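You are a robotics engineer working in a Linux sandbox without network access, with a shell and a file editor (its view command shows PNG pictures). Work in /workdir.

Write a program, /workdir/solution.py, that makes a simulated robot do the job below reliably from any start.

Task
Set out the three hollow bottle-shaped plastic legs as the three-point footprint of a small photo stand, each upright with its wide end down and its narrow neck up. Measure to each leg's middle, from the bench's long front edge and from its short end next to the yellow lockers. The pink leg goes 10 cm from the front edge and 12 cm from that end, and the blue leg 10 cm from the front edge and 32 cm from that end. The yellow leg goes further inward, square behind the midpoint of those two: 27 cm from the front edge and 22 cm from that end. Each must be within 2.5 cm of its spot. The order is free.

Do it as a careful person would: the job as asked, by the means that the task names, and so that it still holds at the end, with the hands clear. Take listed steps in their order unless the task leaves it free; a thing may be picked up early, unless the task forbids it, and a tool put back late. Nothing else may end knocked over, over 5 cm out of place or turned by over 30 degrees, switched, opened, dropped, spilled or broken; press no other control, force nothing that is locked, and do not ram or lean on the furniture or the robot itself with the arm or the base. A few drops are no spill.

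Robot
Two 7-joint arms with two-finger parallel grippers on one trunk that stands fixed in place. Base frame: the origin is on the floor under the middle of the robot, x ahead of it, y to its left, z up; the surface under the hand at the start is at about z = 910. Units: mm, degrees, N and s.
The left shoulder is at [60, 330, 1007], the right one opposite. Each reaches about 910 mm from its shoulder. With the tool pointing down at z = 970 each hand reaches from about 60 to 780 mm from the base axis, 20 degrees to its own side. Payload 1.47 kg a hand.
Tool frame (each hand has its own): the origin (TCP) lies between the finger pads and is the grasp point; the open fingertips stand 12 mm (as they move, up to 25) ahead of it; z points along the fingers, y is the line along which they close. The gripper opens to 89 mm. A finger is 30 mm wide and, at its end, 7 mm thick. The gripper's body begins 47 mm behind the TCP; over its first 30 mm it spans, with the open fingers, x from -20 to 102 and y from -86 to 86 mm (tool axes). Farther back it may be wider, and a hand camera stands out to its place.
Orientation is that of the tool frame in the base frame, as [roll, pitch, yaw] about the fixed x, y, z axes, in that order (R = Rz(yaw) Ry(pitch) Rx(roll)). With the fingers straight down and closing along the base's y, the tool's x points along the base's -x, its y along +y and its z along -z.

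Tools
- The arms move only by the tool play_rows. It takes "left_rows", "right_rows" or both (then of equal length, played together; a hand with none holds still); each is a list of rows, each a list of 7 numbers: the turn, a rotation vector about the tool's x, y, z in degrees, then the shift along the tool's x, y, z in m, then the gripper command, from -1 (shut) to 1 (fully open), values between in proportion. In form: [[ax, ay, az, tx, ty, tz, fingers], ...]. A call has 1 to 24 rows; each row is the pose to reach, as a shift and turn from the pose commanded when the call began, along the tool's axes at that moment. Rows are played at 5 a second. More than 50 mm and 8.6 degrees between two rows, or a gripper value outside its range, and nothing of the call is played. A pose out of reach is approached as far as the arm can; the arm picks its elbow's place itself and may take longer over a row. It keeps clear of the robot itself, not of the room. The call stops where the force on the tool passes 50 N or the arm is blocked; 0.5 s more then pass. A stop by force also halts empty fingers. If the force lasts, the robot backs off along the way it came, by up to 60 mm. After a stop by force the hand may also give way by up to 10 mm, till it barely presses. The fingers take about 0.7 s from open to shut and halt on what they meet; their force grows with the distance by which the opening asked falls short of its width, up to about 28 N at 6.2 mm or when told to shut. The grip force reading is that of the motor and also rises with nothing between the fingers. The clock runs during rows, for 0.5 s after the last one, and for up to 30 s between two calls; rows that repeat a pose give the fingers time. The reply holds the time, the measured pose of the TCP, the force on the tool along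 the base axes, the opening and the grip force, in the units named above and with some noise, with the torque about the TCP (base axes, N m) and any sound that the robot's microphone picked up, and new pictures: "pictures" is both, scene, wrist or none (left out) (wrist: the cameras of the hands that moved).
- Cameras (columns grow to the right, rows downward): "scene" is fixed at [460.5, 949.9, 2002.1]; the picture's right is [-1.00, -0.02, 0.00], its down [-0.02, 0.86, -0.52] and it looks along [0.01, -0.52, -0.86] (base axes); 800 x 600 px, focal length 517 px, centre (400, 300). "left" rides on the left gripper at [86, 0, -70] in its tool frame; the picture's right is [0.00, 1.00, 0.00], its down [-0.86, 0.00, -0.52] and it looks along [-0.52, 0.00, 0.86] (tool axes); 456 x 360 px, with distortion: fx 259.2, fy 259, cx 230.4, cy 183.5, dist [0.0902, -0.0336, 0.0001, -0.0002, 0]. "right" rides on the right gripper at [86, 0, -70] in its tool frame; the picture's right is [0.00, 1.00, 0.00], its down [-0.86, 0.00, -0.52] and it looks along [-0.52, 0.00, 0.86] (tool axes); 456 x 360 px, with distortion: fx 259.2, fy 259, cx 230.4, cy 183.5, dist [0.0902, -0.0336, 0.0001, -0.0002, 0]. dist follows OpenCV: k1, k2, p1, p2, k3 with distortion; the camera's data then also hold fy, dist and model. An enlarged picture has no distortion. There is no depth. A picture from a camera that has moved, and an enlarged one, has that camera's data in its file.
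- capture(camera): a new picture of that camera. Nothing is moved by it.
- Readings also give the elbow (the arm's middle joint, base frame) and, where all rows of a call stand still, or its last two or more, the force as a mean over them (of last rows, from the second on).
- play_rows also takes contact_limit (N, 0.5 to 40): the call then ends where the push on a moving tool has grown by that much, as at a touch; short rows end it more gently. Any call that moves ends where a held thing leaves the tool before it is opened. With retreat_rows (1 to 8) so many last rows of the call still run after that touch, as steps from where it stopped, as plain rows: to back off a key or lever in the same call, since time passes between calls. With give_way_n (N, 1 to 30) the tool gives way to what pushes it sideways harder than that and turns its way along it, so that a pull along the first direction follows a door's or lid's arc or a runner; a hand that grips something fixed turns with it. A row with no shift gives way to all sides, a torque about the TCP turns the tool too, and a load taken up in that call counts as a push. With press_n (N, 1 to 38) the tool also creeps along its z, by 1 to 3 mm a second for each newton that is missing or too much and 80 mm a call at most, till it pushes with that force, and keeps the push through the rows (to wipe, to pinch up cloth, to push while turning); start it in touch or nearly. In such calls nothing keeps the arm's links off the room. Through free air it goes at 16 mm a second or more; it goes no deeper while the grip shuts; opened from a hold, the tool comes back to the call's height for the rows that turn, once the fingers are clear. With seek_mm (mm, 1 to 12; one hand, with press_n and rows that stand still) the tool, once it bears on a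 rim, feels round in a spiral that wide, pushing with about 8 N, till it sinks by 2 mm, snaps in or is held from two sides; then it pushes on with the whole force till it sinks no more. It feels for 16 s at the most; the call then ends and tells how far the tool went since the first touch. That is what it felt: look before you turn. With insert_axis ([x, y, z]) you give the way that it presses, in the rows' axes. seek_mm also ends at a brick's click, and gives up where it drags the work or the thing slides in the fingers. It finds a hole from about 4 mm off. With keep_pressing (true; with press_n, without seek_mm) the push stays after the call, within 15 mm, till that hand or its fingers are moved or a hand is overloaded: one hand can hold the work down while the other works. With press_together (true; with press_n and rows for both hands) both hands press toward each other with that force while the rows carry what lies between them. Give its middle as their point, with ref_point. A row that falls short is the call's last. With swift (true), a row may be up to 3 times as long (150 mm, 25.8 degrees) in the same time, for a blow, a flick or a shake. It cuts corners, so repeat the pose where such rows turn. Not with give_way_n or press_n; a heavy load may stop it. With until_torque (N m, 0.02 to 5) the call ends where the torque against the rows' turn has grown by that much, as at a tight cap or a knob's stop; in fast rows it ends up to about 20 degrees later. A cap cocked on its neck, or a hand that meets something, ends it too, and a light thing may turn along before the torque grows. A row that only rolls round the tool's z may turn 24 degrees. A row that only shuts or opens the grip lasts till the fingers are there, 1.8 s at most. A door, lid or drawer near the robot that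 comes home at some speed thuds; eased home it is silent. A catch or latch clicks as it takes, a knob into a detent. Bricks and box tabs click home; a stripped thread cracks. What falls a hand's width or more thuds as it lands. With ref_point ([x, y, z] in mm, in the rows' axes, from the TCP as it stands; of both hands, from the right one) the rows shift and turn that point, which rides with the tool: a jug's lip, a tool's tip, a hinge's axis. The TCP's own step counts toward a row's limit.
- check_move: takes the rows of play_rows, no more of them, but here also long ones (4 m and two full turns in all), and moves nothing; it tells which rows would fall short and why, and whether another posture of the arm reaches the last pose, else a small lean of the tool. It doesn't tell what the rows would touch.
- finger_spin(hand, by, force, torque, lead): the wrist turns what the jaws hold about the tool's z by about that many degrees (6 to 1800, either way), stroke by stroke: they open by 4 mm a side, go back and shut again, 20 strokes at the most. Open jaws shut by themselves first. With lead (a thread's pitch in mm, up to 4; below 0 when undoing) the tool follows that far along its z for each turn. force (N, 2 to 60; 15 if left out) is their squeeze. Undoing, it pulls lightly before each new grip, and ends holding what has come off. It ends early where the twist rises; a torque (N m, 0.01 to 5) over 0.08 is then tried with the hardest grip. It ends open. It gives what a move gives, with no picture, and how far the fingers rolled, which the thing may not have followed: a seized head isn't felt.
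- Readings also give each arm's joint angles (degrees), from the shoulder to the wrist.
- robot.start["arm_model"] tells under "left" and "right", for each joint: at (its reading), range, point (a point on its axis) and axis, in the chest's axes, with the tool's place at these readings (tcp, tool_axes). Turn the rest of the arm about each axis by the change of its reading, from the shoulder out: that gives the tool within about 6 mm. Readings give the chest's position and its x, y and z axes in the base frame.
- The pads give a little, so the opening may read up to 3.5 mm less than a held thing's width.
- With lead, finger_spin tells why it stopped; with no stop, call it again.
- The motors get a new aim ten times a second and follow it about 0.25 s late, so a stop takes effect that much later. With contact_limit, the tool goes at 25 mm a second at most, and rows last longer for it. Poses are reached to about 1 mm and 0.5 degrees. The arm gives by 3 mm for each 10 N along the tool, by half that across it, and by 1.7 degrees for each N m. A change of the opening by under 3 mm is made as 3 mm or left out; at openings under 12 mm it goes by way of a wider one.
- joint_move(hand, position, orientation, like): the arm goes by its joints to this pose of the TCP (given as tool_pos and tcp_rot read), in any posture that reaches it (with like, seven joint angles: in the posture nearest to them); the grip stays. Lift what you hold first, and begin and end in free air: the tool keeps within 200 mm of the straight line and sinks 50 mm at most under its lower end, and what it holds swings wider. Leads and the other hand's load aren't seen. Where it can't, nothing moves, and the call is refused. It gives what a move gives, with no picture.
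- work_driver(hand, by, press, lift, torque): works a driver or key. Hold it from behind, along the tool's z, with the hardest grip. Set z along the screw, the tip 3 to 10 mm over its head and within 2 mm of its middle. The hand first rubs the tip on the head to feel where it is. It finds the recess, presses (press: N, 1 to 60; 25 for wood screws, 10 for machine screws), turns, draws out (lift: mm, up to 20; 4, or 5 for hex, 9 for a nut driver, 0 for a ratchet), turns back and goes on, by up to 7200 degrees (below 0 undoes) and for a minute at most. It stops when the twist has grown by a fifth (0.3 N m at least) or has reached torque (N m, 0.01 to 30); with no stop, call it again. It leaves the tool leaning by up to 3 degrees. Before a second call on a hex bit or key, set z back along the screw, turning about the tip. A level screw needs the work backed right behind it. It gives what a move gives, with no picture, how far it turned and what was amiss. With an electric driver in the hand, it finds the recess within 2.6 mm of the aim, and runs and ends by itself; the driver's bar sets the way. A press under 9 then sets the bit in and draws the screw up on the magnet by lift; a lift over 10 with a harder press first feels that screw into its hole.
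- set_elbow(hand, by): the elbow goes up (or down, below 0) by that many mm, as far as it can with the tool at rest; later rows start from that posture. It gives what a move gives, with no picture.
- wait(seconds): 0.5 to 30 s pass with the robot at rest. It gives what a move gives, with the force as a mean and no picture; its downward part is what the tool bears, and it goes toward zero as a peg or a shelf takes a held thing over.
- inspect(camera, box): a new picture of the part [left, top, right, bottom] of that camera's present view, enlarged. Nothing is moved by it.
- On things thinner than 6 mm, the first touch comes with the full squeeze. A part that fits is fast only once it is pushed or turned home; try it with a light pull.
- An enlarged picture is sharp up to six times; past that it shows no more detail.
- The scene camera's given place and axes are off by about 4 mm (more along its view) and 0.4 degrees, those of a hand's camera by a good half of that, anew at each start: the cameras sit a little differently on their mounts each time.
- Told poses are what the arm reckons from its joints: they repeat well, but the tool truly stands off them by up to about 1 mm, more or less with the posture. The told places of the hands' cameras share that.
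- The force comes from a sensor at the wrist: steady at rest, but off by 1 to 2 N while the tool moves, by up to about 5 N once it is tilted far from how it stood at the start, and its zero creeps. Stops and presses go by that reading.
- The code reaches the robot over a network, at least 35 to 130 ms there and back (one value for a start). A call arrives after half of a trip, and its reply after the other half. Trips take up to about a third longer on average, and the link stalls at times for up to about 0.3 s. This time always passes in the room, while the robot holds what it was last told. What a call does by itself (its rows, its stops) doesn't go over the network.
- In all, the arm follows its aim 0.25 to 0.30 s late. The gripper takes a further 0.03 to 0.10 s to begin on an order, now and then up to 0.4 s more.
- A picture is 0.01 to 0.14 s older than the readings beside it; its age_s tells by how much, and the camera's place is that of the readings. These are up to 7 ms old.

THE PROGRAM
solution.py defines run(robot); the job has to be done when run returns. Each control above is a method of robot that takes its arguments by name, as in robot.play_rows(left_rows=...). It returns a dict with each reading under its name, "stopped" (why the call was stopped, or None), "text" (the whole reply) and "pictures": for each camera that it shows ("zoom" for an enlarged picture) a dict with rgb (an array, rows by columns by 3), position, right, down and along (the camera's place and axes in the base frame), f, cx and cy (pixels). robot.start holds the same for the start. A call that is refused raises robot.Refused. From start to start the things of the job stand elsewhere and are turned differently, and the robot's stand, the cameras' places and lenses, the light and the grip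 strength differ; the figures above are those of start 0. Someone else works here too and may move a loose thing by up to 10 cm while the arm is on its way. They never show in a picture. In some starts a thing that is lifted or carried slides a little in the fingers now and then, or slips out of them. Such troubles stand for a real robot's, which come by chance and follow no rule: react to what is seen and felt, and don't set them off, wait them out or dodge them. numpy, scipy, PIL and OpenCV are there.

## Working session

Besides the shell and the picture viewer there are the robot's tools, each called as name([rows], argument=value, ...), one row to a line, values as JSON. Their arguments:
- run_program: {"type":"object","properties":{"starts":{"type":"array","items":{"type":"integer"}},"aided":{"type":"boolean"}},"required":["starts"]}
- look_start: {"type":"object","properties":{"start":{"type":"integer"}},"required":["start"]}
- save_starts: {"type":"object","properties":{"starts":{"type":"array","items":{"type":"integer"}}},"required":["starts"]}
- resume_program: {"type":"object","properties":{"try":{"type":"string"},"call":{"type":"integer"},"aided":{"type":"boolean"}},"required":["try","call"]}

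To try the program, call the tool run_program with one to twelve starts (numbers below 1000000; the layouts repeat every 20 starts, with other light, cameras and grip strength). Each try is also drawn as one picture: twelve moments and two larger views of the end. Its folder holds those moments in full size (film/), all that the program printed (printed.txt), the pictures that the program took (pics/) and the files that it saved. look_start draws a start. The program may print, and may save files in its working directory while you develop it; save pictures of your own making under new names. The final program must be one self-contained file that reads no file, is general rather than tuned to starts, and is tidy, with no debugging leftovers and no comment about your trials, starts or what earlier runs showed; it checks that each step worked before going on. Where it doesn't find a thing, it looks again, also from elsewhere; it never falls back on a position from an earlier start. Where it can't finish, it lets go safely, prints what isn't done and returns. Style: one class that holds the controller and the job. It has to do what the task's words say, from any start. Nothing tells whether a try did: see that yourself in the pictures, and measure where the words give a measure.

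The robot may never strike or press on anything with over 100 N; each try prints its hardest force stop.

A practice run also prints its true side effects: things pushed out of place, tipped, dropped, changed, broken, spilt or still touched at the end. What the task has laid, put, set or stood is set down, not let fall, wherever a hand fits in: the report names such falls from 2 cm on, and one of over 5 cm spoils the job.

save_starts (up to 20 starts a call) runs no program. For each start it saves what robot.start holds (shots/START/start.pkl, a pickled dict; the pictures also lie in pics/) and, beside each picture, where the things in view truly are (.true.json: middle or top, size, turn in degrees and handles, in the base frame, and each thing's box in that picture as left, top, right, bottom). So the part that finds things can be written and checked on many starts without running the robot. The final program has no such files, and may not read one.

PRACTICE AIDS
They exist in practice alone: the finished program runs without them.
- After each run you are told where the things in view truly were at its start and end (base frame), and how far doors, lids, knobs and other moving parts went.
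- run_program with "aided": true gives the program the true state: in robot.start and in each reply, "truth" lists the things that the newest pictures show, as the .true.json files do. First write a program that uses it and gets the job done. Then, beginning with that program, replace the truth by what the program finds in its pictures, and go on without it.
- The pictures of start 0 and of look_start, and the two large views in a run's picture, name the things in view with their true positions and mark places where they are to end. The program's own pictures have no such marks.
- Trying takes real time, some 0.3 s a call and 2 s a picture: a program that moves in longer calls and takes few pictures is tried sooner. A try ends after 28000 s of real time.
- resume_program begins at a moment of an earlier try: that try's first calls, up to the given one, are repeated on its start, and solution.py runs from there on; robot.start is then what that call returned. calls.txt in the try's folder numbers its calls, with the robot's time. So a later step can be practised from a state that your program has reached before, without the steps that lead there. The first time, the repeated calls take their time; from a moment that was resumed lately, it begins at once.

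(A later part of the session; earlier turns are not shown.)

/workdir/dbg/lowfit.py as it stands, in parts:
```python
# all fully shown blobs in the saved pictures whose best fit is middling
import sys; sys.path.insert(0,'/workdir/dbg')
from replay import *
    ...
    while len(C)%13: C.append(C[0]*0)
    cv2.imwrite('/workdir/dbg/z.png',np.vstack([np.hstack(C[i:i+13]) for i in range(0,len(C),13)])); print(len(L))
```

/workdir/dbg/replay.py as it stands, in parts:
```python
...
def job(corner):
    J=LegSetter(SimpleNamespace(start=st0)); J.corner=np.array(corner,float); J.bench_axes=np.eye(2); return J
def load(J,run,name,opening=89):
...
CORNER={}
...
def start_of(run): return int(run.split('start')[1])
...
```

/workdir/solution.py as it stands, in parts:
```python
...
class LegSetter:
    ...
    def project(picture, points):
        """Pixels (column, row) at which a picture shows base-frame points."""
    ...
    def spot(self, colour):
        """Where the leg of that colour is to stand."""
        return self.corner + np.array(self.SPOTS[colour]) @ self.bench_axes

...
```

```bash
cd /workdir && md5sum solution.py runs/021_start200099/solution.py runs/018_start54/solution.py; cat runs/01[89]_*/printed.txt runs/02[01]_*/printed.txt | sed -E 's/pink|blue|yellow/X/; s/stands.*//' | sort | uniq -c; echo tries with slips: $(grep -l slipped runs/01[89]_*/printed.txt runs/02[01]_*/printed.txt | wc -l); grep -nE "open\(|pickle|truth|import " solution.py; grep -n "#" solution.py | grep -v -- "-----" | cut -c1-140; python - <<'E'
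import sys; sys.path.insert(0,'/workdir/dbg')
from replay import *
C=[]
for r in sorted(glob.glob('/workdir/runs/02[01]_*'),key=lambda r:start_of(r)):
    run=os.path.basename(r); J=job(CORNER[start_of(run)%20])
    n=os.path.basename(sorted(glob.glob(r+'/pics/*right.png'))[-1])[:-4]
    v=load(J,run,n); uv=J.project(v.picture,[*np.mean([J.spot(c) for c in J.SPOTS],0),935])
    im=v.picture['rgb'][...,::-1].copy()
    c=cv2.resize(cv2.getRectSubPix(im,(270,250),(float(uv[0]),float(uv[1])-20)),(170,156)); cv2.putText(c,str(start_of(run)),(2,14),0,.5,(0,0,255),2); C.append(c)
cv2.imwrite('/workdir/dbg/z.png',np.vstack([np.hstack(C[i:i+5]) for i in range(0,20,5)]))
E
```

```text
096229283e935f11e2899358e6166956  solution.py
096229283e935f11e2899358e6166956  runs/021_start200099/solution.py
096229283e935f11e2899358e6166956  runs/018_start54/solution.py
    123 Done: the X leg 
      9 Setback: the X leg is no longer where it was.
     18 Setback: the X leg slipped in the fingers.
      3 Setback: the fingers did not close on the X leg.
tries with slips: 10
13:from types import SimpleNamespace
15:import cv2
16:import numpy as np
17:from scipy import ndimage
18:from scipy.spatial.transform import Rotation
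24:    # Distances of each leg's spot from the bench's front edge and from its locker end.
27:    NEAT = 10.0                 # a leg farther than this from its spot is set again
31:    # A leg: hue, and (distance from its middle toward the neck, outer radius) along its axis.
35:    LYING = -14.4               # elevation of the axis of a leg that lies on its side
37:    SATURATIONS = (0.3, 0.14)   # a leg's sides pale where they are seen at a grazing angle
38:    SURE_UPRIGHT, SURE_FALLEN = (0.70, 0.75), (0.78, 0.97)  # least fit, least share in view
39:    EDGE_SLOPE = 0.016          # change of log brightness per pixel that counts as an edge
41:    # The hand.
45:    BITE = 13.0                 # length of the leg that the pads cover
47:    CARRY_GAP = 15.0            # a leg is carried low and slowly, so that a fall does not topple it
51:    SLACK = 32.0                # how much wider than the leg the fingers open
52:    ELBOW_ROOM = 68.0           # least distance between the middles of two legs when setting one down
57:    # Poses of the left hand, high up and near the robot; the right hand mirrors them.
62:    # The obstacle map: cell size, its lower corner and its number of cells in x, y and z.
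75:        self.corner = None      # where the front edge meets the locker end
76:        self.bench_axes = None  # rows: inward from the front edge, along it from the end
78:        self.scene_misses = []  # how far the scene camera has placed legs off the hand cameras' places
520:        # The leg's axis passes 10 mm behind the middle of the fingertip and leaves the pad BITE from the leg's end.
```

View /workdir/dbg/z.png

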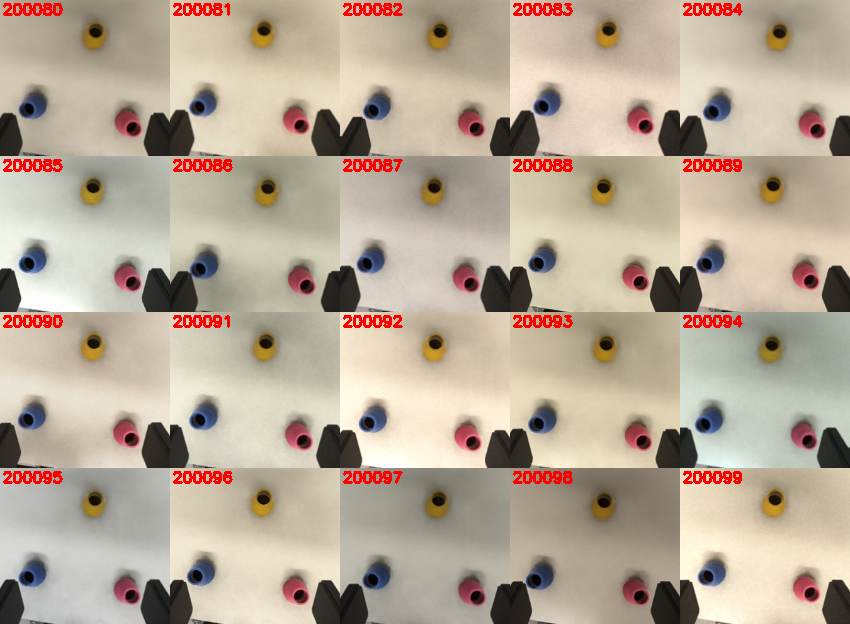

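```bash
cd /workdir && ls -d runs/00[0-5]*; for r in runs/002_start4 runs/003_start4 runs/004_start0; do echo "== $r: $(wc -l < $r/solution.py) lines, truth mentions: $(grep -c truth $r/solution.py), calls: $(wc -l < $r/calls.txt)"; head -c 300 $r/solution.py; echo; head -c 250 $r/printed.txt; echo; done; ls -d runs/* | cut -c6-8 | uniq -c | tr '\n' ' '
```

```text
runs/002_start4
runs/003_start4
runs/004_start0
runs/004_start10
runs/004_start12
runs/004_start16
runs/004_start17
runs/004_start19
runs/004_start4
runs/004_start6
runs/004_start9
runs/005_start0
== runs/002_start4: 32 lines, truth mentions: 1, calls: 11
import numpy as np, pickle
from scipy.spatial.transform import Rotation as Rot
def proj(p, X):
    d=np.asarray(X,float)-p['position']
    return np.array([p['cx']+p['f']*d@p['right']/(d@p['along']), p['cy']+p['f']*d@p['down']/(d@p['along'])])
def run(robot):
    s=robot.start
    print([t for t in 
[{'name': 'pink pipe reducer', 'centre': [653.0, -176.0, 935.0], 'size': [50.0, 49.0, 50.0], 'yaw': -14.0, 'tilt': 0, 'foot_top_z': [910.0, 960.0]}, {'name': 'packing bench top', 'top': [630.0, 250.0, 910.0], 'size': [1140.0, 540.0], 'yaw': 90.0}, {'
== runs/003_start4: 35 lines, truth mentions: 0, calls: 14
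import numpy as np, pickle
from scipy.spatial.transform import Rotation as Rot
def proj(p, X):
    d=np.asarray(X,float)-p['position']
    return np.array([p['cx']+p['f']*d@p['right']/(d@p['along']), p['cy']+p['f']*d@p['down']/(d@p['along'])])
def rot(yaw,lean): return Rot.from_euler('z',yaw,degrees
left [ 300.  330. 1200. -120.    0.] -> [300.1, 330.5, 1200.3] [-179.7, -0.1, -119.9] [17.6, -39.1, -8.9, 110.6, -5.7, 107.8, -111.0] [-75.0, 380.8, 1266.9] 88.8 None 2.4
right [ 600.  -50. 1030.  166.    0.] -> [600.3, -49.5, 1030.5] [-180.0, 0.1, 1
== runs/004_start0: 42 lines, truth mentions: 0, calls: 14
import numpy as np, pickle
from scipy.spatial.transform import Rotation as Rot
def proj(p, X):
    d=np.asarray(X,float)-p['position']
    return np.array([p['cx']+p['f']*d@p['right']/(d@p['along']), p['cy']+p['f']*d@p['down']/(d@p['along'])])
def rot(yaw,lean): return Rot.from_euler('z',yaw,degrees
JM right [ 330. -400. 1200.  -15.   15.] -> [330.5, -400.5, 1200.1] [-179.8, -14.9, -15.1] [-42.0, -46.4, 12.5, 118.4, 13.5, 92.7, -14.8] [-63.9, -202.9, 1246.0] None 3.3
JM left [ 330.  400. 1200.   15.   15.] -> [329.6, 399.9, 1199.5] [-180.0, -15.
      1 002       1 003       9 004       1 005       4 006       8 007       9 008       8 009       2 010       2 011      10 012      10 013      11 018      10 019      10 020      10 021 
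```

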